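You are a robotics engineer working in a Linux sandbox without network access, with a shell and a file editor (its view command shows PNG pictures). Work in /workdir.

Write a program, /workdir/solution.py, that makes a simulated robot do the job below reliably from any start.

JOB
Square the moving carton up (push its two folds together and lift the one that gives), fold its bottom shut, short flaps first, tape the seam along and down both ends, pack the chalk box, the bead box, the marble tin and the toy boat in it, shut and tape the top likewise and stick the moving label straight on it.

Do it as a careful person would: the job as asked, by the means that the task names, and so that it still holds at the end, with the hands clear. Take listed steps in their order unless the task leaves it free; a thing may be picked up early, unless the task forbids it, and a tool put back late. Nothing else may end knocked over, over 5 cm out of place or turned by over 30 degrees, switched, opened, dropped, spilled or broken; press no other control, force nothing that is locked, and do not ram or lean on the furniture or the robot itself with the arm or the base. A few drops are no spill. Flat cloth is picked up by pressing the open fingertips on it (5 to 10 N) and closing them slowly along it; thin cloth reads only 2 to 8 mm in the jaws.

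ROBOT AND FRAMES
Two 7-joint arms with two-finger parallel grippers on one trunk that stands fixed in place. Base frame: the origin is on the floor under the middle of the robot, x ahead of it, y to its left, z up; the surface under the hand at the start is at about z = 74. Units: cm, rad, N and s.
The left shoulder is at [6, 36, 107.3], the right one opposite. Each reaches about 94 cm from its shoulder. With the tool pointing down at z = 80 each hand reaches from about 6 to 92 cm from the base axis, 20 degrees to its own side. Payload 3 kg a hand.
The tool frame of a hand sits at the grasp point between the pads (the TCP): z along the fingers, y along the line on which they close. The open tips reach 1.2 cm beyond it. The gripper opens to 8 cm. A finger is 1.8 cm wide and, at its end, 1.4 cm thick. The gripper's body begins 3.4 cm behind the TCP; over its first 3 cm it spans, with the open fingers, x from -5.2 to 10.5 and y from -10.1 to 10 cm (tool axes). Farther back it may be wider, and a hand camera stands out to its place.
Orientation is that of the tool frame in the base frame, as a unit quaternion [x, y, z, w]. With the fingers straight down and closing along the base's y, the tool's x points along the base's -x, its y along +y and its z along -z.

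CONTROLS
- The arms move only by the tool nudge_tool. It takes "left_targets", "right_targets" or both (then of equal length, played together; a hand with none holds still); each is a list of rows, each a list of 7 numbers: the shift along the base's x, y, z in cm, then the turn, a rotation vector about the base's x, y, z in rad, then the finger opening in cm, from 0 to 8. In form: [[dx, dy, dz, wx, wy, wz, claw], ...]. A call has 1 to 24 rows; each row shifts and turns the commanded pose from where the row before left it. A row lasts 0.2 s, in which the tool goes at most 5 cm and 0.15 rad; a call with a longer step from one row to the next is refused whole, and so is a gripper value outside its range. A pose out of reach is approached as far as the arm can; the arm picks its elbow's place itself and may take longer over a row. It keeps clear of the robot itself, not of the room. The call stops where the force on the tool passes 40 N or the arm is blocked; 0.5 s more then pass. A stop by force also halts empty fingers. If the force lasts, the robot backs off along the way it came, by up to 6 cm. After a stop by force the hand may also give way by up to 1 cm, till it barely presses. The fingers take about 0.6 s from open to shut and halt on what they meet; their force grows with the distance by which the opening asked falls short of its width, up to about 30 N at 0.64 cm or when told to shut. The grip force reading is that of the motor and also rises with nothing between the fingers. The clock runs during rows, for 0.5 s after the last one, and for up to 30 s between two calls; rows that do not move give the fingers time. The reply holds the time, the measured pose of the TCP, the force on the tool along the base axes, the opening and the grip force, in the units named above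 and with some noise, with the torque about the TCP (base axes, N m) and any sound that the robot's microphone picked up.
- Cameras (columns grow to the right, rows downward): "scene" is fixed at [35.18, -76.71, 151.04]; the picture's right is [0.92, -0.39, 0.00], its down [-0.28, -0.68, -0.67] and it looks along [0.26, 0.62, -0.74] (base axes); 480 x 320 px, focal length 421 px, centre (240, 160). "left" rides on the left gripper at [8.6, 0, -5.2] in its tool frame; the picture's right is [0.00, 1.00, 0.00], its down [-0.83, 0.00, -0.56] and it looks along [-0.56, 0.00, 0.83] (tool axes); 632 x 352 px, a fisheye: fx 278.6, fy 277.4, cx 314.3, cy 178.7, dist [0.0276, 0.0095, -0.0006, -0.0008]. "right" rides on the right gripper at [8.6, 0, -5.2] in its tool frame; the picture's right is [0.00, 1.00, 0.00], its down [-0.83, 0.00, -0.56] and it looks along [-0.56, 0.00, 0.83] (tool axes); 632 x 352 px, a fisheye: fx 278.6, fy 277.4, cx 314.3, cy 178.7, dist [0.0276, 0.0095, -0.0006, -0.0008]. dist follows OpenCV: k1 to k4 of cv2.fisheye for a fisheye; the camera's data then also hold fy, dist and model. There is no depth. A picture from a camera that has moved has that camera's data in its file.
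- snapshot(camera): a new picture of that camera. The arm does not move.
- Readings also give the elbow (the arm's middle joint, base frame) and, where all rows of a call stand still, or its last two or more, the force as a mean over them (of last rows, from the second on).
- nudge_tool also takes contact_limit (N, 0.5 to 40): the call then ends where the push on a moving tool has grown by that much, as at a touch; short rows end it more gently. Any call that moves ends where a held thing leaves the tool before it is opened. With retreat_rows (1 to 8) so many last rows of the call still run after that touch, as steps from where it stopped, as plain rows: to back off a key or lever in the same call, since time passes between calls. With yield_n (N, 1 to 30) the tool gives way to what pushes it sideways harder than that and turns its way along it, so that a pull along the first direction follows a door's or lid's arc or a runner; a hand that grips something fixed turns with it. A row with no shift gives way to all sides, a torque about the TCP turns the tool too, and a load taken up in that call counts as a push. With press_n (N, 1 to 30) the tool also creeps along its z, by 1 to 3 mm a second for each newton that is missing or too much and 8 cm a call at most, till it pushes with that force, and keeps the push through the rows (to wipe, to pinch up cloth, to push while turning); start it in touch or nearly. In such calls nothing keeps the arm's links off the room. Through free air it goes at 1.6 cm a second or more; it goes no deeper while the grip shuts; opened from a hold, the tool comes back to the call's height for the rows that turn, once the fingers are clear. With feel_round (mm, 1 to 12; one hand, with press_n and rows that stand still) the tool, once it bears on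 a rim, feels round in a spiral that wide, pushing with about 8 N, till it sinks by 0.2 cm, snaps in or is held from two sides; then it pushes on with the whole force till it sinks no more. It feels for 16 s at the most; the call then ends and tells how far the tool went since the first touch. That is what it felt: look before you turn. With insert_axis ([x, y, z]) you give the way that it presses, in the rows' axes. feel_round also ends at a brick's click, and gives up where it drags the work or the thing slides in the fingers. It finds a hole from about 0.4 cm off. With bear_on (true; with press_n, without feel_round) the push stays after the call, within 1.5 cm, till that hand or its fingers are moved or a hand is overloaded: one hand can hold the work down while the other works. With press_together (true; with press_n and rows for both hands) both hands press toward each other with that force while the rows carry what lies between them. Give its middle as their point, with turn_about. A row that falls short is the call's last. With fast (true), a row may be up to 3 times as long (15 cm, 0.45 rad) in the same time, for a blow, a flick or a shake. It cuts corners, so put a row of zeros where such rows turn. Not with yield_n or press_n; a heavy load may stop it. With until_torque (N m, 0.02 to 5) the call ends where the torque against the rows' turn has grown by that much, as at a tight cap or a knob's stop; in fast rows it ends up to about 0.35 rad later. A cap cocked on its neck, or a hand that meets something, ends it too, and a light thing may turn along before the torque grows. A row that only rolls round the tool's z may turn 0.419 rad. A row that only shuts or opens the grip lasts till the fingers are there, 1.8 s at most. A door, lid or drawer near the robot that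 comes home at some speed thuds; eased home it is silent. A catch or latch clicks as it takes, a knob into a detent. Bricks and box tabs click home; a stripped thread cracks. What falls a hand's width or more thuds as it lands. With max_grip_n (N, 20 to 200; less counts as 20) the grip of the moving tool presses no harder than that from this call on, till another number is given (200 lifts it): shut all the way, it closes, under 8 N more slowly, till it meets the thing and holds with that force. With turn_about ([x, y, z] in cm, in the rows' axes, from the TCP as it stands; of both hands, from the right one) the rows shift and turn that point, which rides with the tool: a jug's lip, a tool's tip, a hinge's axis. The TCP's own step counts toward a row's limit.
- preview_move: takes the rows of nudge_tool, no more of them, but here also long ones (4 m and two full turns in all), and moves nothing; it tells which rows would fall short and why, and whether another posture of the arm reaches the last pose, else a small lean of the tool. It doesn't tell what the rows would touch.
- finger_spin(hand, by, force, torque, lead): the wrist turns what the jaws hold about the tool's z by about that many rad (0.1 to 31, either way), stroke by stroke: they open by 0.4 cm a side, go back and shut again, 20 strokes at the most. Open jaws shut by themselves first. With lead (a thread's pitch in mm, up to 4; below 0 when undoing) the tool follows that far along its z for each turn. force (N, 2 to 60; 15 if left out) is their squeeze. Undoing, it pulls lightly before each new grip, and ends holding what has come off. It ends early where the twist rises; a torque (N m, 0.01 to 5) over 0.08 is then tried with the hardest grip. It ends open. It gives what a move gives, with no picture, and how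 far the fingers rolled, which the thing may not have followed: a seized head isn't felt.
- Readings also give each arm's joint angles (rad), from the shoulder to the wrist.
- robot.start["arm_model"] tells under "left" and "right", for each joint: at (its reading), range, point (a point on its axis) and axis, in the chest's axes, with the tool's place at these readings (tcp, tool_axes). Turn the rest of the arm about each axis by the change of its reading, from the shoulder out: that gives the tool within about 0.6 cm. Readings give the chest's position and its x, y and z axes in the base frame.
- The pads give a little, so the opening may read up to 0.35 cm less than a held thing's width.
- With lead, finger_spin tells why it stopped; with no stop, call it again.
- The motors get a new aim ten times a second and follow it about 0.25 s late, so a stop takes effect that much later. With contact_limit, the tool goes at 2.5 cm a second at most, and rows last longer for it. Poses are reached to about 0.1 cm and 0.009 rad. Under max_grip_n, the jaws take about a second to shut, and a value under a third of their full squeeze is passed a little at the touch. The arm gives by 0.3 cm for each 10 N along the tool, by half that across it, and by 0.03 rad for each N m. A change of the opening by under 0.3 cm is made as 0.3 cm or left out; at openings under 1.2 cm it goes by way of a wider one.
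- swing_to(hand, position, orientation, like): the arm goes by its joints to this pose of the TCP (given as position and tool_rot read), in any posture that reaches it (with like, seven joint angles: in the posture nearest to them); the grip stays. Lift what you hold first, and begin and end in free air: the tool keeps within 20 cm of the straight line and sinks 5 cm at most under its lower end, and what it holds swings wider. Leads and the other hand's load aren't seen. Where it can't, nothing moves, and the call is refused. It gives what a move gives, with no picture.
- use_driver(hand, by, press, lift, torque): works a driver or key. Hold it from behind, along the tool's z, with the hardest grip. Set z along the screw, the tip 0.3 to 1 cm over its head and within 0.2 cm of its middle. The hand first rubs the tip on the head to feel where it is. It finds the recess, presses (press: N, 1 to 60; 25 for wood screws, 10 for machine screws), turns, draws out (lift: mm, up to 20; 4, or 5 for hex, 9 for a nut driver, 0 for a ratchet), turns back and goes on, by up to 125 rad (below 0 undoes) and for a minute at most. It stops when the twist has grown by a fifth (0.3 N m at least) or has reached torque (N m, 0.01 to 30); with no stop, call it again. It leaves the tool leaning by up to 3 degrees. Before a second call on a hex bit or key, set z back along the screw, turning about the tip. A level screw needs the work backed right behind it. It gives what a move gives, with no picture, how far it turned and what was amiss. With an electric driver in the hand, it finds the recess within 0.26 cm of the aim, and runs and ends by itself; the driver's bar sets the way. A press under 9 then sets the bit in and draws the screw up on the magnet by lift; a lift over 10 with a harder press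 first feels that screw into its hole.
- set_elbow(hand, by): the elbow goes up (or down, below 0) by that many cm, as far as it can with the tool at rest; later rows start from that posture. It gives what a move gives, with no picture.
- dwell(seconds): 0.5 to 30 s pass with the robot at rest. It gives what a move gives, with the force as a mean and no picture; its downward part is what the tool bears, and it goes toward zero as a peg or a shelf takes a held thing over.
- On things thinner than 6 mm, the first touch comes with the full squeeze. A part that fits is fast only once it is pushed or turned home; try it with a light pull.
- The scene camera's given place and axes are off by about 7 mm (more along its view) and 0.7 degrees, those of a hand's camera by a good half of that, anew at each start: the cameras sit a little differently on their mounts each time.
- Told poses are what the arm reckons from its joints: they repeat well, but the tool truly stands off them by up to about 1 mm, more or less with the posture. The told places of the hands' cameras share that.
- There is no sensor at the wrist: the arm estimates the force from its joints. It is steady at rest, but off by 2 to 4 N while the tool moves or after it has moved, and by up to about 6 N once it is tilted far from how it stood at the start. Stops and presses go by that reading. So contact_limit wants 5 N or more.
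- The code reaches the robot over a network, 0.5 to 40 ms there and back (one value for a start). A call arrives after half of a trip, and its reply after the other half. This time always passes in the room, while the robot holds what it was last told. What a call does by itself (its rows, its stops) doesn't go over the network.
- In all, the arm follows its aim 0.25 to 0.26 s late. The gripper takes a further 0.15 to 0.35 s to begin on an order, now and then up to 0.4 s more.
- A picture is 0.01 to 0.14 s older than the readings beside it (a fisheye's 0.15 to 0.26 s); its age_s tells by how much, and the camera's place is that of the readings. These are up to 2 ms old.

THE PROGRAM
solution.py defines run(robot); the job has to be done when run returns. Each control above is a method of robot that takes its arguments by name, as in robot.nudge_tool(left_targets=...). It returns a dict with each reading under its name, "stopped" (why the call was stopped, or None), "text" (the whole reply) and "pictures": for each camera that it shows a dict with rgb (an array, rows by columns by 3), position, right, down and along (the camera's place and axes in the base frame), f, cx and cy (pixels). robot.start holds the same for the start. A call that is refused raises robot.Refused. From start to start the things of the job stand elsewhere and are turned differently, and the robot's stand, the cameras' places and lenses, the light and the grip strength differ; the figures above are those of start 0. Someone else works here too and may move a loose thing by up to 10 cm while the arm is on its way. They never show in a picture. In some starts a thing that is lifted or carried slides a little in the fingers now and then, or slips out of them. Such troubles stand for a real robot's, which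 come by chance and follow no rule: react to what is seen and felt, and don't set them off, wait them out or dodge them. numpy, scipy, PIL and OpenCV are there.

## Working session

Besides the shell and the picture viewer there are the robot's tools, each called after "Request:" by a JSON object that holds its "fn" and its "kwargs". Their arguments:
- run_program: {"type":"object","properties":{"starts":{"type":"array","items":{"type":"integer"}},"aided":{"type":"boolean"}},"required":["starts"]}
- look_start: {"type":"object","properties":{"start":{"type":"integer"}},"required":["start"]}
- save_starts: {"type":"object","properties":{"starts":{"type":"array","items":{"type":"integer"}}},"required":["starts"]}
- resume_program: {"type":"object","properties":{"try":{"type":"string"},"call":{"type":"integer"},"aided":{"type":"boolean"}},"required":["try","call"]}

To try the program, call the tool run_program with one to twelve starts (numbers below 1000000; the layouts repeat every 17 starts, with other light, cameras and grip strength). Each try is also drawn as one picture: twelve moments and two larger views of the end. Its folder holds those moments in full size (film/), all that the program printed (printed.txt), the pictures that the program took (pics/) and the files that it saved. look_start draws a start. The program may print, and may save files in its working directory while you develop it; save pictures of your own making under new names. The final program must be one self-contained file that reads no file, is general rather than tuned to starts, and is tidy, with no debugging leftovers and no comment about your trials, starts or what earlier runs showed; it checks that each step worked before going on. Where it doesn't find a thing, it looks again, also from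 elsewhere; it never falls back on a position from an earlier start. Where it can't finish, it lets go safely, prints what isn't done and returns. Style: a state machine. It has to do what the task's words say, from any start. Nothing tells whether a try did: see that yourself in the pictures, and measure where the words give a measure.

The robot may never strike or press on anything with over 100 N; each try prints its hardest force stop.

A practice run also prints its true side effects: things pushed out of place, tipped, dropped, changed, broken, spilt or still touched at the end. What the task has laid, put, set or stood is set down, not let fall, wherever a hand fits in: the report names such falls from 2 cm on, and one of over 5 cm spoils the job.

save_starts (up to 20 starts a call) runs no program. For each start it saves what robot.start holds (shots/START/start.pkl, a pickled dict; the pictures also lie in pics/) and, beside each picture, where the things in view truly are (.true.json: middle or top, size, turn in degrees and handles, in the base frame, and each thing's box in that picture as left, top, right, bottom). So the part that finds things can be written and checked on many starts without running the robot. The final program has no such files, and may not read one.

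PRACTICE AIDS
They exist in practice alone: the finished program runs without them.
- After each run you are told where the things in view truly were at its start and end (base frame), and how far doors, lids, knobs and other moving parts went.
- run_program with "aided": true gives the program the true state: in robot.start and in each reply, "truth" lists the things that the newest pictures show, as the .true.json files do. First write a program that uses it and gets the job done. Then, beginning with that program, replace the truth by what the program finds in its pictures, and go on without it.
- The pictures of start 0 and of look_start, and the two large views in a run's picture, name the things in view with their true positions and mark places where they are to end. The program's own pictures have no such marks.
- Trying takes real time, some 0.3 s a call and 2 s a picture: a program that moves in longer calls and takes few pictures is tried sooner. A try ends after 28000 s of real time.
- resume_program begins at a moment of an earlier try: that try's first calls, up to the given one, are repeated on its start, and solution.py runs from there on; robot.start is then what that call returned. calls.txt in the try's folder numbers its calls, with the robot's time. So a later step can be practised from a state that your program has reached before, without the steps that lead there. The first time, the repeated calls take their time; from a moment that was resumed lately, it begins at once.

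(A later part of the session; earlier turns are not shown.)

```bash
cd /workdir; cat src/c_arms.py src/d_view.py
```

```text
# ---------------------------------------------------------------- moving the arms

class Arms:
    """Keeps the commanded poses and the newest readings, and turns lists of poses into rows."""

    def __init__(self, robot):
        self.robot = robot
        self.readings = dict(robot.start)
        self.load = self.lost = None        # the hand that carries something, and where something last slipped out
        self.aim = {hand: self.pose(hand) for hand in HANDS}
        self.claw = {hand: float(np.clip(self.opening(hand), 0, 8)) for hand in HANDS}

    def call(self, name, **arguments):
        reply = getattr(self.robot, name)(**arguments)
        self.readings.update(reply)
        if "left the tool" in str(reply.get("stopped")):
            self.aim = {hand: self.pose(hand) for hand in HANDS}
            self.load, self.lost = None, self.load and self.aim[self.load][0]
            raise Trouble("what was held has slipped out")
        return reply

    def pose(self, hand):
        return (np.array(self.readings[hand + "_position"], float),
                Rotation.from_quat(self.readings[hand + "_tool_rot"]).as_matrix())

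    def force(self, hand):
        return np.array(self.readings[hand + "_force"], float)

    def opening(self, hand):
        return float(self.readings[hand + "_opening"])

    def joints(self, hand):
        return np.array(self.readings[hand + "_joint angles"], float)

    def rows(self, ways, step, angle):
        """Rows for ways, each a list of (position, orientation[, opening]); their n-th poses are reached together."""
        out = {hand: [] for hand in ways}
        at = {hand: (*self.aim[hand], self.claw[hand]) for hand in ways}
        for i in range(max(map(len, ways.values()))):
            goal = {hand: (*way[i], at[hand][2])[:3] if i < len(way) else at[hand] for hand, way in ways.items()}
            legs = {hand: leg(at[hand], goal[hand]) for hand in ways}
            n = max(pieces(by, step, angle) for by in legs.values())
            for hand, by in legs.items():
                out[hand] += [[*map(float, by / n), float(goal[hand][2])]] * n
            at = goal
        return out

    def move(self, ways, step=4.8, angle=0.145, hold=0, strict=True, **options):
        """Plays the ways. Returns whether they ran to their end; if strict, anything else is trouble."""
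        rows = self.rows(ways, step, angle)
        rows = {hand: r + [[0.0] * 6 + r[-1][6:]] * hold for hand, r in rows.items()}
        for first in range(0, len(next(iter(rows.values()))), 24):
            part = {hand: r[first:first + 24] for hand, r in rows.items()}
            reply = self.call("nudge_tool", **{hand + "_targets": r for hand, r in part.items()}, **options)
            short = bool(reply["stopped"]) or "out of reach" in reply["text"]
            for hand, r in part.items():
                self.claw[hand] = r[-1][6]
                self.aim[hand] = self.pose(hand) if short else reduce(advanced, r, self.aim[hand])
            if short:
                if strict:
                    raise Trouble("a move ended early (%s)" % (reply["stopped"] or "out of reach"))
                return False
        return True

    def grip(self, openings, **options):
        return self.move({hand: [(*self.aim[hand], c)] for hand, c in openings.items()}, **options)

    def swing(self, hand, pose, like):
        """Goes to a pose by the joints. Returns False if the arm finds no way there."""
        try:
            reply = self.call("swing_to", hand=hand, position=list(map(float, pose[0])), like=list(map(float, like)),
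                              orientation=list(map(float, Rotation.from_matrix(pose[1]).as_quat())))
        except self.robot.Refused:
            return False
        self.aim[hand] = self.pose(hand)
        if reply["stopped"]:
            raise Trouble("the %s arm was stopped on its way" % hand)
        return True

    def route(self, hand, goal, floor, load=None):
        """Swings to a posture, by way of another one where that keeps the arm over the floor and off the other."""
        other = body_points(OTHER[hand], self.joints(OTHER[hand]))

        def cost(now, vias, wary):
            share = np.linspace(0, 1, 12)[:, None, None]
            points = body_points(hand, np.concatenate([now + share * (vias - now), vias + share * (goal - vias)]), load)
            apart = np.linalg.norm(points[..., None, :] - other, axis=-1).min(-1)
            room = np.stack([points[..., 2] - floor, apart - 16 - wary,
                             np.hypot(points[..., 0], points[..., 1]) - 22 - 2 * wary], -1)
            lack = np.maximum(0, np.minimum(0, np.minimum(room[0], room[-1])) - room).max((0, 2, 3))
            travel = np.linalg.norm(np.diff(points[:, :, 0], axis=0), axis=-1).sum(0)
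            return 4 * lack + np.linalg.norm(vias - now, axis=1) + np.linalg.norm(goal - vias, axis=1) + 0.03 * travel

        for attempt in range(6):
            now, dice = self.joints(hand), np.random.default_rng(attempt)
            via = middle = (now + goal) / 2
            for spread in (1.5, 0.8, 0.4):
                vias = via + dice.normal(size=(400, 7)) * np.linspace(0.1 * attempt, spread, 400)[:, None]
                vias = np.clip(vias, JOINT_LOW + 0.1, JOINT_HIGH - 0.1)
                via = vias[np.argmin(cost(now, vias, attempt))]
            direct = not attempt and np.ptp(cost(now, np.array([via, middle]), 0)) < 0.7
            way = stops(now, goal) if direct else stops(now, via) + stops(via, goal)
            if all(self.swing(hand, mirrored(hand, forward(q)[:2]), q) for q in way):
                return
            eased = np.clip(self.joints(hand), JOINT_LOW + 0.3, JOINT_HIGH - 0.3)
            self.move({hand: [(self.aim[hand][0] + UP, mirrored(hand, forward(eased)[:2])[1])]}, strict=False)
        raise Trouble("the %s arm finds no way" % hand)

    def reaches(self, hand, poses):
        """Whether the joints let the arm follow some poses from here when it picks its elbow's place itself."""
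        poses = [self.aim[hand], *(poses[round(i)] for i in np.linspace(0, len(poses) - 1, min(len(poses), 24)))]
        rows = [[*map(float, leg(first, second)), self.claw[hand]] for first, second in zip(poses, poses[1:])]
        try:
            text = self.call("preview_move", **{hand + "_targets": rows})["text"]
        except self.robot.Refused:
            return True
        return "at its end" not in text and "stretched" not in text

    def openings(self, hand, poses):
        """A few unlike postures from which to follow some poses, the best first. None stands for a plain move."""
        now, choices = self.joints(hand), postures(hand, poses[0])
        if not len(choices):
            raise Trouble("a place is out of the %s arm's reach" % hand)
        room, found = follow(hand, choices, poses)[0], []
        if follow(hand, now[None], [self.aim[hand], *poses])[0][0] >= min(0.15, room.max() - 0.05):
            found = [None] * self.reaches(hand, poses)
        score = np.minimum(room, 0.4) - 0.03 * np.abs(choices - now).sum(1)
        for i in np.argsort(-score):
            if room[i] > min(0.05, room.max() - 0.1) and all(q is None or np.linalg.norm(q - choices[i]) > 0.9 for q in found):
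                found.append(choices[i])
        return found[:3]

    def enter(self, plans, floor=98.0, load=None):
        """Takes each hand through free air to the first of its poses, in a posture that can follow the others."""
        def plainly(hands):
            if self.move({hand: plans[hand][:1] for hand in hands}, strict=False):
                return True
            if self.readings["stopped"]:
                raise Trouble("something is in the way of the arms")
            return False

        def parted(poses):
            room = max(0, 40 - np.linalg.norm(poses[LEFT][0] - poses[RIGHT][0])) / 2
            return {hand: raised(poses[hand], room * vec(0, SIDE[hand], 0.2)) for hand in HANDS}

        goals = {hand: self.openings(hand, poses) for hand, poses in plans.items()}
        if all(found[0] is None for found in goals.values()) and plainly(plans):
            return
        firsts = {hand: poses[:1] for hand, poses in plans.items()}
        if len(plans) > 1 and not self.load:
            self.move({hand: [pose] for hand, pose in parted(self.aim).items()}, strict=False)
            plans = {hand: [pose, *plans[hand]] for hand, pose in parted({h: plans[h][0] for h in HANDS}).items()}
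        for hand, poses in plans.items():
            for goal in self.openings(hand, poses):
                if goal is not None:
                    self.route(hand, goal, floor, load)
                if plainly([hand]) and (goal is None or len(poses) == 1 or self.reaches(hand, poses[1:])):
                    break
            if np.linalg.norm(self.pose(hand)[0] - poses[0][0]) > 1:
                raise Trouble("the %s arm does not get to its place" % hand)
        self.move(firsts)

    def glide(self, hand, poses, last):
        """Swings through poses while the posture changes evenly into the one given for the last of them."""
        first = self.joints(hand)
        for i, pose in enumerate(poses, 1):
            choices = postures(hand, pose, 400)
            apart = np.linalg.norm(choices - first - (last - first) * i / len(poses), axis=1)
            if not self.swing(hand, pose, choices[np.argmin(apart)]):
                self.move({hand: [pose]}, step=2, angle=0.08)

    def feel(self, hand, direction, force, most, free=None):
        """Goes on in short steps till the hand presses with a force. Returns how far it went.

        The list free holds, and gathers, readings of the force without a touch.
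        """
        free, gone = free or [self.force(hand)], 0.0
        while gone < most:
            push = (np.median(free, 0) - self.force(hand)) @ direction
            if push > force:
                break
            if push < force / 2:
                free.append(self.force(hand))
            self.move({hand: [raised(self.aim[hand], 0.25 * direction)]}, hold=2, strict=False)
            gone += 0.25
        return gone

    def picture(self, camera):
        return self.call("snapshot", camera=camera)["pictures"][camera]




# ---------------------------------------------------------------- pictures

# Hue, its spread, and the least and most saturation, of the log colour ratios against the white table.
COLOURS = {"card": (57, 13, 0.17, 0.62), "yellow": (79, 11, 0.25, 0.9), "brown": (36, 13, 0.15, 0.45),
           "blue": (-133, 22, 0.25, 3), "purple": (-64, 25, 0.25, 3), "red": (3, 20, 0.45, 3),
           "teal": (-178, 22, 0.25, 3), "green": (151, 18, 0.4, 3), "tin": (18, 28, 0.45, 3)}
HAND_BALLS = [*((0, y, -6.5, 3.9) for y in (-7.5, -3.7, 0, 3.7, 7.5)), (9, 0, -6.8, 3.6),
              *((0, 0, z, 5.2) for z in (-12, -17, -22, -27))]


class Camera:
    """What is learnt about a hand's camera: its white, and a shift and turn of its mount in its own axes."""

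    def __init__(self):
        self.white, self.mount = None, np.zeros(6)


class View:
    """A picture from a hand's camera."""

    def __init__(self, camera, picture, own, other):
        self.camera, self.position = camera, np.array(picture["position"], float)
        self.axes = Rotation.from_matrix(np.column_stack([picture[k] for k in ("right", "down", "along")])).as_matrix()
        self.focal, self.centre = vec(picture["f"], picture["fy"]), vec(picture["cx"], picture["cy"])
        self.lens = np.r_[np.array(picture["dist"], float)[::-1], 1]
        self.rgb = cv2.GaussianBlur(np.asarray(picture["rgb"], np.float32), (0, 0), 0.8)
        self.free = self.unblocked(own, other)
        light = np.log(self.rgb + 4)
        self.tint = np.dstack([light[..., 0] - light[..., 1], light[..., 1] - light[..., 2], light[..., 1]])
        if camera.white is None:
            table = self.sample(self.tint, self.project(grid(vec(65, 0, TABLE), 30, 50, 1))).reshape(-1, 3)
            table = table[(np.hypot(*(table[:, :2] - vec(0.04, 0.09)).T) < 0.2) & (np.abs(table[:, 2] - 4.5) < 1.03)]
            if len(table) < 50:
                raise Trouble("the table is not in view")
            camera.white = np.median(table[table[:, 2] >= np.median(table[:, 2])], 0).astype(np.float32)
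        self.tint -= camera.white

    def unblocked(self, own, other):
        """Where the picture shows neither the lens's rim nor a hand; each is a position, axes and an opening."""
        free = np.zeros(self.rgb.shape[:2], np.uint8)
        cv2.circle(free, tuple(map(int, self.centre)), int(self.focal[0] * 1.1), 1, -1)
        free[-22:] = free[:3] = 0
        for side in (-1, 1):
            finger = [(x, side * (own[2] / 2 + y), z) for x in (-1.1, 1.1) for y, z in
                      ((-0.2, 1.35), (1.6, 1.35), (-0.2, -1.2), (3.3, -2), (0.3, -3.4), (4.5, -3.4))]
            corners = self.project(own[0] + np.array(finger) @ own[1].T).astype(np.int32)
            cv2.fillConvexPoly(free, cv2.convexHull(corners), 0)
        fingers = [(0, side * (other[2] / 2 + radius - 0.5), z, radius) for side in (-1, 1)
                   for z, radius in ((0.4, 1.2), (-1, 1.3), (-2.6, 1.7))]
        for *middle, radius in fingers + HAND_BALLS:
            point = other[0] + other[1] @ middle
            if unit(point - self.position) @ self.axes[:, 2] > 0.1:
                size = self.focal[0] * radius / np.linalg.norm(point - self.position)
                cv2.circle(free, tuple(map(int, self.project(point))), int(size), 0, -1)
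        return cv2.erode(free, np.ones((9, 9), np.uint8)).astype(np.float32)

    def eye(self, mount=None):
        mount = self.camera.mount if mount is None else mount
        return self.position + self.axes @ mount[:3], self.axes @ Rotation.from_rotvec(mount[3:]).as_matrix()

    def project(self, points, mount=None):
        position, axes = self.eye(mount)
        d = (points - position) @ axes
        off = np.hypot(d[..., 0], d[..., 1]) + 1e-9
        angle = np.minimum(np.arctan2(off, d[..., 2]), 1.6)
        return self.centre + self.focal * d[..., :2] * (angle * np.polyval(self.lens, angle ** 2) / off)[..., None]

    def rays(self, pixels):
        d = (pixels - self.centre) / self.focal
        angle = bent = np.linalg.norm(d, axis=-1, keepdims=True) + 1e-9
        for _ in range(5):
            angle = bent / np.polyval(self.lens, angle ** 2)
        return np.concatenate([d * np.sin(angle) / bent, np.cos(angle)], -1) @ self.eye()[1].T

    @staticmethod
    def sample(image, pixels):
        where = pixels.reshape(len(pixels), -1, 2).astype(np.float32)
        return cv2.remap(image, where, None, cv2.INTER_LINEAR).reshape(pixels.shape[:-1] + image.shape[2:])

    def like(self, colour):
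        """How much each pixel has a colour, from 0 to 1."""
        strength = np.hypot(self.tint[..., 0], self.tint[..., 1])
        if colour == "white":
            return np.clip((0.2 - strength) / 0.1, 0, 1) * np.clip((self.tint[..., 2] + 0.9) / 0.5, 0, 1)
        if colour == "label":
            return np.minimum(1, self.like("white") + self.like("green"))
        hue, spread, least, most = COLOURS[colour]
        off = wrap(np.degrees(np.arctan2(self.tint[..., 1], self.tint[..., 0])) - hue) / spread
        return (np.clip((strength - least) / 0.12 + 0.5, 0, 1) * np.clip((most - strength) / 0.12 + 0.5, 0, 1)
                / (1 + off ** 4)).astype(np.float32)


def grid(middle, half_x, half_y, cell):
    x, y = np.meshgrid(np.arange(-half_x, half_x + 0.01, cell), np.arange(-half_y, half_y + 0.01, cell))
    return middle + np.stack([x, y, 0 * x], -1)


def find_patch(views, colour, size, middle, reach, cell, plain=True):
    """The place, and how well it is filled, of the level rectangle of a size that best covers a colour."""
    points = grid(middle, reach, reach, cell)
    pixels = [view.project(points) for view in views]
    seen = [view.sample(view.free, at) for view, at in zip(views, pixels)]
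    score = sum(s * view.sample(1.2 * view.like(colour) - 0.2 - 0.6 * plain * view.like("white"), at)
                for view, at, s in zip(views, pixels, seen))
    score = score / np.maximum(sum(seen), 1)
    best, centre = (-1, None), ((len(points) - 1) / 2,) * 2
    for yaw in range(-90, 90, 3):
        spin = cv2.getRotationMatrix2D(centre, yaw, 1)
        filled = cv2.blur(cv2.warpAffine(score, spin, score.shape), [int(s / cell) | 1 for s in size])
        _, most, _, at = cv2.minMaxLoc(filled)
        if most > best[0]:
            best = most, Place(*middle[:2], yaw).moved(*(np.array(at) - centre) * cell)
    return best[1], best[0]


# ---------------------------------------------------------------- fitting shapes to outlines
# A shape is an array of slabs, each a corner and three edges.

def block(x, y, z):
    return np.array([[(x[0], y[0], z[0]), (x[1] - x[0]) * X, (y[1] - y[0]) * Y, (z[1] - z[0]) * UP]])


def disc(x, y, radius, z):
    bar = block(0.978 * radius * vec(-1, 1), 0.262 * radius * vec(-1, 1), z)
    return np.concatenate([posed(bar, (vec(x, y, 0), turn(UP, yaw))) for yaw in range(0, 180, 30)])


def posed(slabs, pose):
    return slabs @ pose[1].T + np.outer(vec(1, 0, 0, 0), pose[0])


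def level(slabs, height, x, y, yaw):
    return posed(slabs, Place(x, y, yaw).pose(height))


def covered(view, slabs, pixels):
    """Whether the rays through some pixels meet any of the slabs."""
    own = np.linalg.inv(slabs[:, 1:])
    start = np.einsum("si,sij->sj", view.eye()[0] - slabs[:, 0], own)[:, None]
    along = np.einsum("ni,sij->snj", view.rays(pixels), own) + 1e-12
    first, second = -start / along, (1 - start) / along
    return (np.minimum(first, second).max(2) < np.maximum(first, second).min(2)).any(0)


def on_slabs(slabs, index, shares):
    return slabs[index, 0] + np.einsum("ni,nij->nj", shares, slabs[index, 1:])


def outline(view, slabs, spacing):
    """Points of a shape's outline in a view: their slab, their place on it, their pixel and the outward direction."""
    eyes = np.einsum("si,sij->sj", view.eye()[0] - slabs[:, 0], np.linalg.inv(slabs[:, 1:]))
    found = []
    for i, eye in enumerate(eyes):
        facing = eye < 0, eye > 1
        for k, m, n in ((0, 1, 2), (1, 2, 0), (2, 0, 1)):
            count = int(np.linalg.norm(slabs[i, k + 1]) / spacing)
            for s, t in ((0, 0), (0, 1), (1, 0), (1, 1)):
                if count and facing[s][m] != facing[t][n]:
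                    rows = np.zeros((count, 7))
                    rows[:, [0, 1 + m, 1 + n, 4 + k]] = i, s, t, 1
                    rows[:, 1 + k] = (np.arange(count) + 0.5) / count
                    found.append(rows)
    found = np.concatenate(found)
    index, shares, edge = found[:, 0].astype(int), found[:, 1:4], found[:, 4:]
    pixels = view.project(on_slabs(slabs, index, shares))
    along = view.project(on_slabs(slabs, index, shares + 0.01 * edge)) - pixels
    inward = view.project(on_slabs(slabs, index, shares + 0.05 * (0.5 - shares) * (1 - edge))) - pixels
    normals = along[:, ::-1] * vec(1, -1) / (np.linalg.norm(along, axis=1, keepdims=True) + 1e-9)
    normals *= -np.sign((normals * inward).sum(1, keepdims=True))
    keep = (view.sample(view.free, pixels) > 0.9) & ~covered(view, slabs, pixels + 2.5 * normals)
    return index[keep], shares[keep], pixels[keep], normals[keep]


def edges(view, like, pixels, normals, reach):
    """How far outward from each pixel a colour ends, and how clearly."""
    offsets = np.arange(-reach - 4, reach + 4.1, 0.5)
    lines = pixels[:, None] + normals[:, None] * offsets[:, None]
    colour, rgb = view.sample(like, lines), view.sample(view.rgb, lines)
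    step = (colour[:, :-16] + colour[:, 3:-13] - colour[:, 13:-3] - colour[:, 16:]) / 2
    step *= view.sample(view.free, lines)[:, 8:-8]
    sharp = np.linalg.norm(rgb[:, 6:-10] - rgb[:, 10:-6], axis=2)
    best = np.argmax(step * np.sqrt(sharp) * (1 - 0.4 * np.abs(offsets[8:-8]) / reach), 1)
    return offsets[8:-8][best], np.clip(step[np.arange(len(best)), best], 0, 1)


class Fit:
    """Values of a shape that make its outline meet the ends of a colour in some views."""

    def __init__(self, shape, colour, views, values, spread, spacing=0.8):
        self.shape, self.views, self.spacing = shape, views, spacing
        self.likes = [view.like(colour) for view in views]
        self.prior, self.spread = np.array(values, float), np.array(spread, float)
        self.values, self.pairs, self.agreement, self.support = self.prior, [], 0.0, 0.0

    @property
    def place(self):
        return Place(*self.values[:3])

    def match(self, reach):
        slabs, self.pairs, agree = self.shape(*self.values), [], [np.zeros(12)]
        for view, like in zip(self.views, self.likes):
            index, shares, pixels, normals = outline(view, slabs, self.spacing)
            if len(index):
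                offset, weight = edges(view, like, pixels, normals, reach)
                self.pairs.append((view, index, shares, pixels + offset[:, None] * normals, normals, weight))
                agree.append((np.abs(offset) < 2.1) & (weight > 0.25))
        self.agreement, self.support = np.concatenate(agree).mean(), (np.concatenate(agree) - 0.4).sum()

    def search(self, reach, swing):
        """Takes the first three values, a level place, to the best within a distance and an angle."""
        slabs, middle = self.shape(*self.values), vec(*self.values[:2], 0)
        shifts, yaws = grid(0 * UP, reach, reach, 0.8).reshape(-1, 1, 3), np.arange(-swing, swing + 1, 5)
        score = np.zeros((len(yaws), len(shifts)))
        for view, like in zip(self.views, self.likes):
            index, shares, _, normals = outline(view, slabs, 2 * self.spacing)
            for row, yaw in zip(score, yaws if len(index) else ()):
                pixels = view.project((on_slabs(slabs, index, shares) - middle) @ turn(UP, yaw).T + middle + shifts)
                step = view.sample(like, pixels - 7 * normals) - view.sample(like, pixels + 7 * normals)
                row += (step * view.sample(view.free, pixels)).sum(1)
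        i, j = np.unravel_index(np.argmax(score), score.shape)
        self.prior = self.values = np.r_[self.values[:3] + vec(*shifts[j, 0, :2], yaws[i]), self.values[3:]]
        return self

    def sweep(self, which, choices):
        """Takes one of the values to the best of some choices."""
        def evidence(choice):
            slabs, total = self.shape(*np.where(np.arange(len(self.values)) == which, choice, self.values)), 0
            for view, like in zip(self.views, self.likes):
                _, _, pixels, normals = outline(view, slabs, 2 * self.spacing)
                if len(pixels):
                    total += sum((view.sample(like, pixels - k * normals) - view.sample(like, pixels + k * normals)
                                  - 0.4).sum() for k in (4, 9))
            return total

        self.prior = self.values = self.values.copy()
        self.values[which] = max(choices, key=evidence)

    def misses(self, values, mounts, scale):
        slabs, out = self.shape(*values), [(values - self.prior) / self.spread * 3]
        for view, index, shares, pixels, normals, weight in self.pairs:
            miss = ((view.project(on_slabs(slabs, index, shares), mounts.get(view.camera)) - pixels) * normals).sum(1)
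            out.append(weight * np.sign(miss) * scale * np.sqrt(np.log1p((miss / scale) ** 2)))
        return np.concatenate(out)


def settle(fits, reaches=(14, 8, 4, 4), cameras=()):
    """Refines some fits together, and with them the mounts of some cameras."""
    play = vec(0.27, 0.27, 0.27, 0.005, 0.005, 0.005)
    cuts = np.cumsum([len(fit.values) for fit in fits] + [6] * len(cameras))[:-1]
    for reach in reaches:
        def misses(values):
            parts = np.split(values, cuts)
            mounts = {camera: part * play for camera, part in zip(cameras, parts[len(fits):])}
            return np.concatenate([fit.misses(part, mounts, reach / 4) for fit, part in zip(fits, parts)]
                                  + [3 * part for part in parts[len(fits):]])

        for fit in fits:
            fit.match(reach)
        start = np.concatenate([fit.values for fit in fits] + [camera.mount / play for camera in cameras])
        parts = np.split(least_squares(misses, start, max_nfev=6, x_scale="jac").x, cuts)
        for fit, part in zip(fits, parts):
            fit.values = part
        for camera, part in zip(cameras, parts[len(fits):]):
            camera.mount = part * play
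    for fit in fits:
        fit.match(4)
    return fits[0]


# ---------------------------------------------------------------- the shapes of the things

def carton(origin, u, v, shear, first=(0, 0, 0, 0), second=(0, 0, 0, 0)):
    """Walls and flaps round the carton's middle; u is along a long wall. The flaps' angles are inward from straight."""
    w = np.cross(u, v)
    long, short = 22 * u, 15 * (cos(shear) * u + sin(shear) * v)
    corner, slabs = origin - (long + short) / 2, []
    for i, side in enumerate((long, short, -long, -short)):
        out = unit(np.cross(side, w))
        slabs.append([corner - WALL / 2 * w, side, CARD * out, WALL * w])
        for end, angle in ((w, first[i]), (-w, second[i])):
            thick = CARD * (out * cos(angle) + end * sin(angle))
            slabs.append([corner + (WALL * end + 0.5 * unit(side) + CARD * out - thick) / 2, side - 0.5 * unit(side),
                          thick, FLAP * (end * cos(angle) - out * sin(angle))])
        corner = corner + side
    return np.array(slabs)


def lying_carton(x, y, yaw, shear=2):
    """Placed by its left fold."""
    fold = Place(x, y, yaw)
    return carton(fold(11 + 7.5 * cos(shear), 0, CARD + 7.5 * sin(shear)), fold.a, UP, shear)


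def flat_carton(x, y, yaw):
    return lying_carton(*Place(x, y, yaw)(-18.5)[:2], yaw)


def standing_carton(bottom_up, x, y, yaw, shear, *flaps):
    """The upper flaps are in the order of their sides: b, -a, -b, a."""
    box = Place(x, y, yaw)
    middle = box(0, 0, RIM[bottom_up] - WALL / 2)
    return carton(middle, -box.a, -box.b, shear, flaps, [0 if bottom_up else 90] * 4)


board = partial(level, block((-17.5, 17.5), (-15, 15), (0, BOARD)), 0)

# The label has its green band toward x. The fingertips hold it at NIP, which is its origin while it is held.
LABEL, FEEDER, NIP = block((-5.7, 5.7), (-3.8, 3.8), (-0.02, 0)), 8.6, -3.9
BAND = block((2.85 - NIP, 5.7 - NIP), (-3.8, 3.8), (-0.02, 0))
LABEL_GRIP = -1.2 * X, tool(X, -Y)

# The gun's frame has its origin where the handle is held, x toward the roller and z along the roll's axis.
GUN = np.concatenate([block((-10.3, 2.6), (-1, 1), (-1.8, 1.2)), disc(8.4, 2.67, 3.7, (2.3, 2.6))])
GUN_HEIGHT, ROLLER = 2.9, vec(19.05, -3.3, 0)
GUN_GRIP = np.zeros(3), turn(Y, -27) @ np.diag([1.0, -1, -1])
GUN_POINTS = np.array([ROLLER, (8.4, 8.2, 0), (-10.3, 0, 0)]) @ GUN_GRIP[1]


# A toy is held with the TCP at a height over its foot; its slot is where the TCP goes in the carton: a, b, z, and the
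# hand's roll and lean, which keep its body and camera off the rim.
Toy = namedtuple("Toy", "name colour size slabs grip slot")
HULL = np.concatenate([block((-4.2, 3.2), (-2, 2), (0, 1.7)), [[(0.4, 0, 0), (2.8, -2, 0), (2.8, 2, 0), 1.7 * UP]]])
TOYS = (Toy("chalk box", "blue", (9.2, 5.4), block((-4.6, 4.6), (-2.7, 2.7), (0, 2.6)), 2.4, (0, -0.8, 2.95, 0, 22)),
        Toy("bead box", "purple", (7.8, 5), block((-3.9, 3.9), (-2.5, 2.5), (0, 3.4)), 3.3, (6.2, 0.8, 4.9, 23, 11)),
        Toy("marble tin", "tin", (5.4, 5.4), disc(0, 0, 2.7, (0, 3.5)), 3.4, (-6.1, 0.8, 5.2, -21, 11)),
        Toy("toy boat", "teal", (8.6, 4), HULL, 1.8, (0, -0.3, 4.85, 0, 16)))
```

```bash
cd /workdir; cat src/e_eyes.py
```

```text
# ---------------------------------------------------------------- finding things

class Eyes:
    def __init__(self, arms):
        self.arms = arms
        self.cameras = {hand: Camera() for hand in HANDS}
        self.first, self.newest, self.boards = [], [], {}

    def look(self, hands=HANDS):
        at = {hand: (*self.arms.pose(hand), self.arms.opening(hand)) for hand in HANDS}
        self.newest = [View(self.cameras[hand], self.arms.picture(hand), at[hand], at[OTHER[hand]]) for hand in hands]
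        return self.newest

    def seek(self, hands, find):
        """Finds something in new pictures. Where it does not show, the hands look again from other places."""
        home = {hand: self.arms.aim[hand] for hand in hands}
        for shift in ((-4, 3, 4), (4, -3, 9), (-6, -5, 14), None):
            try:
                return find(self.look(hands))
            except Trouble:
                if shift is None:
                    raise
                self.arms.move({hand: [raised(home[hand], shift)] for hand in hands}, strict=False)

    def layout(self, views):
        """Fits of the flat carton and of both boards."""
        fits = []
        for shape, colour, size in ((flat_carton, "card", (37, 25)), (board, "yellow", (35, 30)),
                                    (board, "brown", (35, 30))):
            place, filled = find_patch(views, colour, size, vec(65, 0, TABLE + 1), 72, 0.6)
            if filled < 0.15:
                raise Trouble("nothing %s is in view" % colour)
            fits.append(Fit(shape, colour, views, (place.x, place.y, place.yaw), (9, 9, 30), 1))
        settle(fits, (10, 6))
        return fits

    @staticmethod
    def by_slots(flat, views):
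        """The flat carton's place, headed away from the fold that is nearer to its upper slots."""
        def darkness(place):
            points = np.array([[place(a - 3.5, side * b, 1) for a in np.arange(-2, 2.1, 0.2)]
                               for side in (-1, 1) for b in np.arange(6, 12, 0.5)])
            light = np.concatenate([view.sample(view.tint[..., 2], at)[view.sample(view.free, at).min(1) > 0.9]
                                    for view, at in ((view, view.project(points)) for view in views)])
            return np.mean(np.median(light, 1) - light.min(1)) if len(light) else 0.15

        return max((flat, flat.moved(yaw=180)), key=darkness).facing(-90, 360)

    def survey(self):
        self.first = self.look()
        return self.layout(self.first)[0].place

    def calibrate(self):
        """Looks a second time with the hands turned, which shows how the cameras sit on their mounts."""
        views = self.first + self.look()
        fits = self.layout(views)
        settle(fits, (6, 4, 4), list(self.cameras.values()))
        if min(fit.agreement for fit in fits) < 0.55 or fits[0].agreement < 0.7:
            raise Trouble("the views of the table disagree")
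        self.boards = {"yellow": fits[1].place, "brown": fits[2].place}
        return self.by_slots(fits[0].place, views)

    def front(self):
        return self.boards["brown"].x - 17.5

    def lane(self):
        """The free stretch of y between the near halves of the boards."""
        rim = np.array([(17.5 * a, 15 * b) for s in np.linspace(-1, 1, 40) for t in (-1, 1) for a, b in ((s, t), (t, s))])
        brown, yellow = (np.array([self.boards[name](*p) for p in rim]) for name in ("brown", "yellow"))
        return brown[brown[:, 0] < self.front() + 18, 1].max(), yellow[yellow[:, 0] < self.front() + 18, 1].min()

    @staticmethod
    def locate(what, shape, colour, views, guesses, spread, enough=0.6, choices=()):
        """Fits a shape where it is expected or, failing that, round there. Its last values may have choices."""
        fits = []
        for reach, swing in ((0, 0), (3, 10), (12, 40)):
            for values in guesses:
                fit = Fit(shape, colour, views, values, spread)
                fits.append(settle([fit.search(reach, swing) if reach else fit]))
                for which, some in enumerate(choices, len(values) - len(choices)):
                    fit.sweep(which, some)
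                if choices:
                    settle([fit])
            best = max(fits, key=lambda fit: fit.agreement)
            if best.agreement > enough + 0.1:
                break
        if best.agreement < enough:
            raise Trouble("the %s is not where it should be" % what)
        return best

    def confirm(self, what, hands, shape, colour, values, spread=()):
        """A last look before the touch, in case someone has moved the thing."""
        fit = settle([Fit(shape, colour, self.look(hands), values, (1, 1, 3, *spread), 0.4)])
        if fit.agreement < 0.25 or np.hypot(*(fit.values - values)[:2]) > 1.3:
            raise Trouble("the %s is no longer where it was" % what)

    @staticmethod
    def either_way(what, shape, colour, views, patch, offset, enough):
        """Fits a small level shape whose origin lies an offset ahead of a patch, which may be headed either way."""
        fits = [Fit(shape, colour, views, way.moved(a=offset).values, (3, 3, 15), 0.4)
                for way in (patch, patch.moved(yaw=180))]
        best = max((settle([fit.search(1.6, 15)]) for fit in fits), key=lambda fit: fit.support)
        if best.agreement < enough:
            raise Trouble("the %s is not in view" % what)
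        return best

    def lying(self, hands, fold):
        """The place of the lying carton's left fold, and how far it is open."""
        def find(views):
            fit = self.locate("carton", lying_carton, "card", views, [(*fold.values, shear) for shear in (2, 20, 46)],
                              (5, 5, 15, 5))
            if len(hands) > 1:
                self.boards["yellow"] = self.locate("toys' board", board, "yellow", views, [self.boards["yellow"].values],
                                                    (3, 3, 5), 0.4).place
            return fit.place, fit.values[3]

        return self.seek(hands, find)

    def box(self, hands, bottom_up, guesses, choices=()):
        """The place of the standing carton, the angle between its walls and the angles of its upper flaps."""
        fit = self.seek(hands, lambda views: self.locate("carton", partial(standing_carton, bottom_up), "card", views,
                                                         guesses, (3, 3, 10, 10, *[15] * 4), 0.55, choices))
        return fit.place, fit.values[3], fit.values[4:]

    def untaped(self, box, top):
        """The parts of the shut carton where the colour over the seam does not stand out from the card beside it."""
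        def taped(point):
            def stands_out(view):
                pixels = view.project(point + np.outer((-4, 4, -0.9, 0.9), box.b))
                tints = view.sample(view.tint, pixels) * vec(2, 1, 0.5)
                return view.sample(view.free, pixels).min() * np.linalg.norm(tints[2:] - tints[:2], axis=1).min() > 0.07

            return any(stands_out(view) for view, side in zip(self.newest, SIDE.values())
                       if side * box.local(point)[0] > -11)

        parts = {"seam": [box(a, 0, top) for a in steps(-10, 10, 1)]}
        parts.update({hand + " end": [box(side * (11 + CARD), 0, top - z) for z in steps(1.4, 3.6, 0.2)]
                      for hand, side in SIDE.items()})
        return [name for name, points in parts.items() if np.mean([taped(point) for point in points]) < 0.7]

    def floor(self, place):
        """The height of what a thing at a place lies on."""
        return BOARD * any((np.abs(board.local(place())[:2]) < (18, 15.5)).all() for board in self.boards.values())

    def gun_height(self, place):
        return self.floor(place.moved(a=6)) + GUN_HEIGHT

    def gun(self, around, reach):
        def find(views):
            handle, _ = find_patch(views, "red", (13, 2.6), around(0, 0, BOARD + GUN_HEIGHT + 1), reach, 0.4)
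            gun = self.either_way("tape gun", partial(level, GUN, BOARD + GUN_HEIGHT), "red", views, handle, 3.9, 0.6).place
            return self.locate("tape gun", partial(level, GUN, self.gun_height(gun)), "red", views, [gun.values],
                               (3, 3, 15), 0.4).place

        return self.seek([RIGHT], find)

    def gun_in_hand(self):
        """The gun's pose in the right hand's axes: it can slide along the pads and turn between them."""
        def held(along, up, pitch):
            return compose(inverse(GUN_GRIP), (vec(along, 0, up), turn(Y, pitch)))

        hand = self.arms.pose(RIGHT)
        fit = Fit(lambda *slip: posed(GUN, compose(hand, held(*slip))), "red", self.look([RIGHT]), (0, 0, 0),
                  (2, 2, 10), 0.25)
        if settle([fit], (40, 20, 8, 4)).agreement < 0.3:
            raise Trouble("the tape gun is not seen in the hand")
        return held(*fit.values)

    def toy(self, toy, around, reach):
        def find(views):
            patch, _ = find_patch(views, toy.colour, toy.size, around(0, 0, BOARD + toy.grip), reach, 0.3, False)
            return self.either_way(toy.name, partial(level, toy.slabs, self.floor(patch)), toy.colour, views, patch, 0,
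                                   0.5).place

        return self.seek([LEFT], find)

    def packed(self, toy, box):
        """Whether the toy shows inside the carton."""
        place, filled = find_patch(self.look([LEFT]), toy.colour, (3, 2.5), box(0, 0, 4), 14, 0.4, False)
        return filled > 0.4 and (np.abs(box.local(place())[:2]) < (11, 7.5)).all()

    def label(self, hand, around, height):
        """The place of the label that lies flat at a height."""
        def find(views):
            band, _ = find_patch(views, "green", (2.8, 7.6), around(0, 0, height), 20, 0.3, False)
            return self.either_way("label", partial(level, LABEL, height), "label", views, band, -4.3, 0.55).place

        return self.seek([hand], find)

    def label_in_hand(self):
        """The label's pose in the right hand's axes."""
        def held(along, aside, twist):
            return compose(inverse(LABEL_GRIP), (vec(along, aside, 0), turn(UP, twist)))

        hand = self.arms.pose(RIGHT)
        fit = Fit(lambda *slip: posed(posed(BAND, (0 * X, turn(Y, slip[3]))), compose(hand, held(*slip[:3]))), "green",
                  self.look([LEFT]), (0, 0, 0, 9), (1, 2, 15, 4), 0.25)
        if settle([fit], (40, 20, 8, 4)).agreement < 0.5:
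            raise Trouble("the label is not seen in the hand")
        return held(*fit.values[:3])
```

```bash
cd /workdir; sed -n 1,350p src/p_job.py
```

```text
# ---------------------------------------------------------------- the job

def touching(point, axes, edge, opening=0.0):
    """The pose that brings a point of the hand, given in the tool's axes, to a place."""
    return point - axes @ edge, axes, opening


def folding(crease, outward, angle, reach, lean=0.0):
    """Shut fingers against the outside of a flap that is folded inward by an angle from upright.

    Their inner edge is at a reach from the crease. It must not slide toward the flap's end: that drags the carton along.
    """
    along, face = UP * cos(angle) - outward * sin(angle), outward * cos(angle) + UP * sin(angle)
    if angle + lean < 0:
        reach, edge = 7.4, vec(-0.9, 0, reach - 6.2)
    elif angle + lean < 90:
        edge = vec(-0.9, 0, 1.2)
    else:
        reach, edge = reach - 1.8, vec(0.9, 0, 1.2)
    return touching(crease + reach * along + CARD * face, leaning(outward, lean), edge)


def spreading(crease, outward, angle, reach, lean):
    """Shut fingers against the inside of a flap that is bent outward by an angle from upright."""
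    return touching(crease + reach * (UP * cos(angle) + outward * sin(angle)), leaning(outward, lean),
                    vec(0.9 if angle - lean < 90 else -0.9, 0, 1.2))


def clamping(place, height, roll, squeeze, lift=0.0):
    """Both hands' open fingertips against the end walls of a carton that is rolled about its length."""
    rolled, pitch = turn(UP, place.yaw) @ turn(X, roll), np.interp(roll, [30, 150], [44, -45])
    corner = 0.9 * np.sign(pitch)
    return {hand: touching(place(0, 0, height + lift) + rolled @ vec(side * (11 + CARD - squeeze), 0, corner),
                           rolled @ tool(vec(-side * cos(pitch), 0, -sin(pitch)), -UP), vec(-corner, 0, 1.2), 8)
            for hand, side in SIDE.items()}


def together(stages):
    return {hand: [stage[hand] for stage in stages] for hand in HANDS}


SQUARING, BOTTOM, PACKING = "squaring the carton up", "shutting and taping the bottom", "packing the "
TOP, LABELLING = "shutting and taping the top", "sticking the label on"

# After trouble in a state: the hands that draw back, and the state to go on with. Any other state is tried again.
RECOVERY = {state: way for states, way in (
    (("place_flat", "open_up"), (HANDS, "check_flat")),
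    (("check_flat",), (HANDS, "survey")),
    (("stand_up", "square"), (HANDS, "find_carton")),
    (("fold_short", "put_back", "fold_long", "hold_shut", "check_seam", "spread"), (HANDS, "check_open")),
    (("take_gun", "aim_gun", "tape", "return_gun"), ([RIGHT], "take_gun")),
    (("turn_over",), (HANDS, "check_seam")),
    (("take_toy", "pack_toy"), ([LEFT], "check_toy")),
    (("stick_label",), (HANDS, "take_label"))) for state in states}
MOST_VISITS = 10                                        # a visit that ends in trouble counts twice
FLAPS = ((7.5, 90), (11, 180), (7.5, 270), (11, 0))     # how far from the middle each flap's crease is, and which way
SHUT, FOLDED = (90,) * 4, (42, 57) * 2                  # folded flaps spring back this far

# The way of the gun's roller: along the seam, the height over it, and the handle's tilt. The first wall is met at a
# steep tilt, which keeps the hand's body over the label feeder.
TAB = 4.8
BEFORE_WALL = [(-17, 7, -45), (-17, -TAB, -45), (-13.5, -TAB, -45)]
UP_WALL = [(-2.5, -50), (0, -56), (2, -60)]
OVER_EDGE = [(-12 + 2.2 * share, 2, -60 + 65 * share) for share in np.linspace(0.2, 1, 5)]
ALONG_SEAM = [(-6, 7), (-1, 10), (5, 15), (11, 22)]
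ROUND_EDGE = [(12, 1.2, 30), (13, 1, 45), (13.4, -1.3, 77)]


class Job:
    """Each state is a method that does one step, checks it and returns the name of the next state."""

    def __init__(self, robot):
        self.arms = Arms(robot)
        self.eyes = Eyes(self.arms)
        self.visits, self.toys, self.bottom_up, self.taped = Counter(), list(TOYS), True, False
        self.fold = self.work = self.box = self.gun = self.toy_place = self.held = None
        self.shear, self.flaps = 0, np.zeros(4)
        self.todo = [SQUARING, BOTTOM, *(PACKING + toy.name for toy in TOYS), TOP, LABELLING]

    def step(self, state):
        self.visits[state] += 1
        if self.visits[state] > MOST_VISITS:
            return "give_up"
        try:
            return getattr(self, state)()
        except (Trouble, self.arms.robot.Refused) as trouble:
            print("In %s: %s" % (state, trouble))
        self.visits[state] += 1
        hands, again = RECOVERY.get(state, (HANDS, state))
        self.draw_back(hands)
        return again

    def done(self, part):
        if part in self.todo:
            self.todo.remove(part)
            self.visits.clear()

    def draw_back(self, hands):
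        """Lifts hands clear of the carton. They keep what they carry, and let go of anything else."""
        arms = self.arms
        with suppress(Trouble):
            for hand in hands:
                if hand != arms.load and arms.claw[hand] == 0 and arms.opening(hand) > 0.15:
                    arms.grip({hand: min(8, arms.opening(hand) + 3)}, strict=False)
            back = {hand: withdrawn(arms.aim[hand], 0 if hand == arms.load else 5) for hand in hands}
            arms.move({hand: [pose, raised(pose, max(0, TABLE + RIM[True] + 13 - pose[0][2]) * UP)]
                       for hand, pose in back.items()}, step=2, strict=False)

    @property
    def rim(self):
        """Height of the creases that are uppermost."""
        return RIM[self.bottom_up]

    def over_box(self, hand):
        end = SIDE[hand] * self.box.a
        return self.box(0, 0, RIM[True] + 16) + 12 * end, leaning(end, 8), 8

    def see_box(self, hands, choices=(), shears=()):
        """Measures the standing carton from above. Returns whether it is where it was."""
        self.arms.enter({hand: [self.over_box(hand)] for hand in hands})
        before, guesses = self.box, [(*self.box.values, shear, *self.flaps) for shear in (self.shear, *shears)]
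        self.box, self.shear, self.flaps = self.eyes.box(hands, self.bottom_up, guesses, choices)
        return self.box.near(before, 1.5, 6)

    def confirm_box(self, hands):
        self.eyes.confirm("carton", hands, partial(standing_carton, self.bottom_up), "card",
                          (*self.box.values, self.shear, *self.flaps), (2, 5, 5, 5, 5))

    @staticmethod
    def over_flat(place, height, spread=11):
        """Both hands on a line through the flat carton's middle, the fingertips at a height."""
        return {hand: (place(-SIDE[hand] * spread, 0, height + 1.2), leaning(-place.a), 2) for hand in HANDS}

    def survey(self):
        arms, farther = self.arms, self.visits["survey"] // 2 * vec(-3, 0, 3)
        arms.enter({hand: [(vec(48, 22 * SIDE[hand], 116) + farther, leaning(-X, -12))] for hand in HANDS})
        flat = self.eyes.survey()
        arms.enter({hand: [raised(pose, farther)] for hand, pose in self.over_flat(Place(flat.x - 3, flat.y, -90), 30, 17).items()})
        self.fold = self.eyes.calibrate().moved(a=-18.5)
        return "place_flat"

    def place_flat(self):
        """Slides the flat carton to where a finger fits beside each fold; it may have to push the toys' board aside."""
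        arms, flat, (low, high) = self.arms, self.fold.moved(a=18.5), self.eyes.lane()
        goal = Place(self.eyes.front() + 5, low + 18.5 + np.clip((high - low - 37) / 2, FINGER_ROOM, 5), -90)
        swing, way = np.clip(wrap(goal.yaw - flat.yaw), -90, 90), [flat]
        if abs(swing) > 8:
            turning = Place(goal.x, max(goal.y, low + 23), flat.yaw)
            way += [turning.moved(yaw=angle) for angle in steps(0, swing, 8)]
        if high - goal.y - 18.5 < FINGER_ROOM + 0.5:
            way += [goal, goal.moved(a=-FINGER_ROOM - 0.8)]
        line = [place.moved(yaw=swing - np.clip(swing, -40, 40)) for place in way + [goal]]
        way = together([self.over_flat(place, 0.65) for place in line])
        arms.enter({hand: [raised(way[hand][0], 14 * UP), *way[hand]] for hand in HANDS})
        arms.move(together([self.over_flat(line[0], 2)]))
        arms.move(together([self.over_flat(line[0], 0.65)]), step=0.3)
        arms.move({hand: way[hand][1:] for hand in HANDS}, step=2, angle=0.1, hold=1)
        arms.move(together([self.over_flat(line[-1], 10)]))
        self.fold = goal.moved(a=-18.5)
        return "check_flat"

    def check_flat(self):
        arms, eyes = self.arms, self.eyes
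        arms.enter({hand: [pose] for hand, pose in self.over_flat(self.fold.moved(a=18.5), 24, 19).items()})
        self.fold, self.shear = eyes.lying(HANDS, self.fold)
        fold, (low, high), front = self.fold, eyes.lane(), eyes.front()
        x, y = max(front + 8, 58), max(low + 17.5, min(-4, high - 25))
        self.work = Place(x, y, bearing(vec(x, y, 0) - SHOULDER) + 95 - (x - 55) * 0.15)
        if self.shear > 27:
            return "stand_up"
        if min(high - fold.y, fold.y - 37 - low) > 2 and abs(fold.yaw + 90) < 6 and abs(fold(18.5)[0] - front - 5) < 3:
            return "open_up"
        return "place_flat"

    def open_up(self):
        """Pushes the two folds together, so that the right one rises, and takes it on till the walls are past square.

        The left hand has to lean away from the rising wall; the carton slides right so that it stays off the toys.
        """
        arms, start = self.arms, self.fold
        aside, ahead = max(0, 13.5 - (self.eyes.lane()[1] - start.y)), max(0, 54 - start.x)
        body = np.array([[-4.3, 0, -5.2], [-4.3, 0, -8.7]])

        def poses(angle, squeeze, lower=0.0, share=0.0):
            at = start.moved(aside * share * np.interp(angle, [30, 55], [0, 1]), ahead * share - 1.3)
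            lean = np.clip(angle - 46, 0, 28)
            axes, height = leaning(-at.a, lean), np.interp(angle, [10, 25], [0.25, 0.55]) + 2.3 * sin(lean)
            corners = at.local(at(0, 0, height - CARD) + body @ axes.T)
            fold = CARD * sin(angle) + max(0, *(corners[:, 0] - corners[:, 2] * cos(angle) / sin(angle)))
            right = fold + 22 + 15 * cos(angle) + CARD * sin(angle) + lower * max(0, -cos(angle))
            return (touching(at(squeeze, 0, height), axes, vec(-0.9, 0, 1.2), 5),
                    touching(at(right - squeeze, 0, max(0.4, 0.28 + 15 * sin(angle) - lower)),
                             turn(at.b, 5) @ leaning(-at.a), vec(0.9, 0, 1.2), 5))

        def play(stages, **options):
            arms.move(dict(zip(HANDS, zip(*(poses(*stage) for stage in stages)))), **options)

        def check(least):
            if min(-SIDE[hand] * arms.force(hand) @ start.a for hand in HANDS) < least:
                raise Trouble("a finger missed its fold")

        seat = self.shear if self.shear > 9 else 2
        beside = poses(seat, -0.65, 3 * (seat > 2))
        arms.move({hand: [raised(pose, z * UP) for z in (9, 3, 1.5)] for hand, pose in zip(HANDS, beside)})
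        if seat == 2:
            play([(2, -0.65), (2, 0)], step=0.3)
            play([(2, 1.1), (5, 1.1)], step=0.13)
            check(10)
            play([(10, 0.8), (15, 0.55), (25, 0.35), (35, 0.2), (44, 0.1), (35, 0), (25, 0), (14, -0.3), (12, -0.8)], step=0.8)
            seat = 12
        play([(seat, -0.8, 3), (seat, 0.3, 3), (seat + 8, 0.3, 2.6)], step=0.4)
        play([(angle, 0.15, 2.4, np.interp(angle, [seat + 18, 52 + seat / 4], [0, 1])) for angle in steps(seat + 13, 75, 6)], step=0.9)
        play([(angle, 0.2, 2.4, 1) for angle in (80, 85, 90, 95, 100, 104)], step=0.6, hold=6)
        play([(angle, 0, 2.4, 1) for angle in range(100, 49, -10)] + [(44, -0.3, 2.4, 1)], step=1.5)
        self.fold = start.moved(a=0.8 * aside, b=ahead)
        arms.move({hand: [raised(arms.aim[hand], 14 * UP)] for hand in HANDS}, strict=False)
        return "check_flat"

    def pinches(self, hand):
        return self.arms.claw[hand] == 0 and 0.12 < self.arms.opening(hand) < 0.7

    def pinch(self, hands):
        self.arms.grip({hand: 0 for hand in hands})
        if not all(map(self.pinches, hands)):
            raise Trouble("there is no flap between the fingers")

    def stand_up(self):
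        """Takes the upper bottom flap and sets the carton on its top flaps."""
        arms, tube, work, shear = self.arms, self.fold, self.work, self.shear
        crease = tube(11 + 15 * cos(shear) - PINCH, -WALL / 2, CARD * 1.5 + 15 * sin(shear))
        end = work(PINCH - 7.5 * cos(shear), -7.675 * sin(shear), self.rim - 0.1)
        swing = wrap(work.yaw + 180 - tube.yaw)

        def holding(point, pitch, yaw=0.0, back=0.0, opening=0):
            tilt = turn(UP, yaw) @ turn(tube.a, -pitch)
            return point - (5.8 + back) * tilt @ tube.b, tilt @ turn(UP, -12) @ tool(tube.b, -tube.a), opening

        pitch = np.interp(shear, [25, 42], [22, 10])
        reach = [holding(crease + height * UP, pitch, 0, back, 5) for height, back in ((12, 5), (0, 5), (0, 0))]
        lift = [holding(crease + 4 * UP, pitch + 10), holding(0.7 * crease + 0.3 * end + 9 * UP, 40),
                holding(end + 6 * UP, 70, swing / 3), holding(end + 3 * UP, 92, swing)]
        arms.enter({RIGHT: [(work(-24, 6, 38), leaning(-work.a))], LEFT: reach + lift})
        self.box, self.flaps = work, np.zeros(4)
        arms.move({LEFT: reach[1:2]}, step=3)
        self.eyes.confirm("carton", [LEFT], lying_carton, "card", (*tube.values, shear), [2])
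        arms.move({LEFT: reach[2:]}, step=3)
        self.pinch([LEFT])
        arms.move({LEFT: lift}, step=3, angle=0.12)
        arms.move({LEFT: [holding(end + 0.15 * UP, 90, swing)]}, step=1)
        self.pinch([LEFT])
        return "square"

    def find_carton(self):
        """After a mishap in standing it up, the carton may stand or lie."""
        with suppress(Trouble):
            self.see_box(HANDS, [(-24, 0), (0,)] * 2, (50, 90))
            return "square"
        return "check_flat"

    def square(self):
        """Holds both long flaps, shears the walls past square and back, and bends these flaps outward."""
        arms, hold, free = self.arms, {hand: PINCH for hand in HANDS}, [h for h in HANDS if not self.pinches(h)]
        nearer = np.interp(self.work.y, [-18, -4], [6, 0])

        def pinching(hand, box, shear, bend=0.0, opening=0):
            side = SIDE[hand]
            crease = box(side * (hold[hand] - 7.5 * cos(shear)), -side * 7.675 * sin(shear), self.rim - 0.1)
            tilt = turn(box.a, side * bend)
            return crease + 5.8 * tilt @ UP, tilt @ leaning(side * box.a, 12), opening

        def both(stages):
            return {hand: [pinching(hand, self.work.moved(a=nearer * bend / 55), shear, bend) for shear, bend in stages]
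                    for hand in HANDS}

        arms.enter({hand: [raised(pinching(hand, self.box, self.shear, 0, 5), 12 * UP + 6 * SIDE[hand] * self.box.a),
                           *both([(70, 0), (90, 55)])[hand]] for hand in free})
        box, shear, _ = self.eyes.box(free, True, [(*self.box.values, self.shear + 5, *self.flaps)])
        if LEFT not in free:
            hold[LEFT] = box.local(arms.pose(LEFT)[0])[0] + 7.5 * cos(shear)
        take = {hand: pinching(hand, box, shear, -self.flaps[1 + SIDE[hand]], 5) for hand in free}
        arms.move({hand: [raised(pose, 6 * UP + 1.2 * SIDE[hand] * box.a), pose] for hand, pose in take.items()}, step=3)
        self.pinch(free)
        arms.move(both([(s, 0) for s in [*steps(shear, 136, 8), 136, 136, *steps(136, 90, 8)]]), step=2)
        arms.move(both([(90, bend) for bend in (15, 30, 45, 55, 55, 40, 20)]), strict=False)
        arms.grip({hand: 5 for hand in HANDS})
        self.box, self.shear, self.flaps = self.work.moved(a=nearer * 20 / 55), 90, vec(-24, 0, -24, 0)
        arms.move({hand: [withdrawn(arms.aim[hand], 5), self.over_box(hand)] for hand in HANDS}, strict=False)
        return "check_open"

    def check_open(self):
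        """Looks how the upper flaps stand, and picks the step that they call for."""
        self.see_box(HANDS, [(-24 if self.bottom_up else -65, 0, folded) for folded in FOLDED])
        long, short = self.flaps[::2], self.flaps[1::2]
        if abs(self.shear - 90) > 9 and self.bottom_up and max(self.flaps) < 20:
            return "square"
        self.done(SQUARING)
        if self.toys and not self.bottom_up:
            return "spread" if max(self.flaps) > -40 else "take_toy"
        if min(short) < 30:
            return "spread" if max(long) > 10 else "fold_short"
        return "fold_long" if self.box.near(self.work, 4.5, 10) or self.visits["put_back"] > 2 else "put_back"

    def crease(self, flap, along=0.0, height=0.0):
        """A point on a flap's crease, and the way outward from there."""
        half, way = FLAPS[flap]
        outward = heading(self.box.yaw + way)
        return self.box(along, 0, self.rim + height) + half * outward, outward

    def fold_short(self):
        arms, flap = self.arms, {LEFT: 3, RIGHT: 1}

        def at(angle, out=0.0, up=0.0):
            poses, reach = {}, np.interp(angle, [0, 130], [6.3, 5])
            for hand in HANDS:
                crease, outward = self.crease(flap[hand], 0, up - 0.1)
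                poses[hand] = folding(crease + out * outward, outward, angle, reach)
            return poses

        first = min(0, *self.flaps[1::2]) - 3
        fold = [at(angle) for angle in [*steps(first, 130, 9), 130, *steps(130, 70, 15)]]
        arms.enter(together([at(first, 2, 7), *fold]))
        arms.move(together([at(first, 2, 3)]))
        self.confirm_box(HANDS)
        arms.move(together([at(first, 2), *fold]), step=1.5)
        arms.move(together([at(70, 5, 10)]))
        self.flaps[1::2] = FOLDED[1::2]
        return "check_open"

    def carry(self, first, way, last):
        """Clamps the carton by its end walls and takes it somewhere else; first and last are (place, height, roll)."""
        arms = self.arms

        def carrying(squeeze):
            return together([clamping(place, height, roll, squeeze) for place, height, roll in way])

        near = together([clamping(*first, -6, 16), clamping(*first, -3, 3), clamping(*first, -0.8)])
        arms.enter({hand: near[hand] + carrying(0)[hand] for hand in HANDS})
        arms.move({hand: near[hand][1:2] for hand in HANDS})
        self.confirm_box(HANDS)
        arms.move({hand: near[hand][2:] for hand in HANDS}, hold=2)
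        free = arms.force(LEFT) - arms.force(RIGHT)
        for squeeze in (0.35, 0.5, 0.65, 0.8):
            arms.move(together([clamping(*first, squeeze)]), step=0.15, hold=2)
            if (arms.force(LEFT) - arms.force(RIGHT) - free) @ self.box.a / 2 > 11:
                break
        else:
            raise Trouble("the carton is not between the hands")
        arms.move(carrying(squeeze), step=2, angle=0.1)
```

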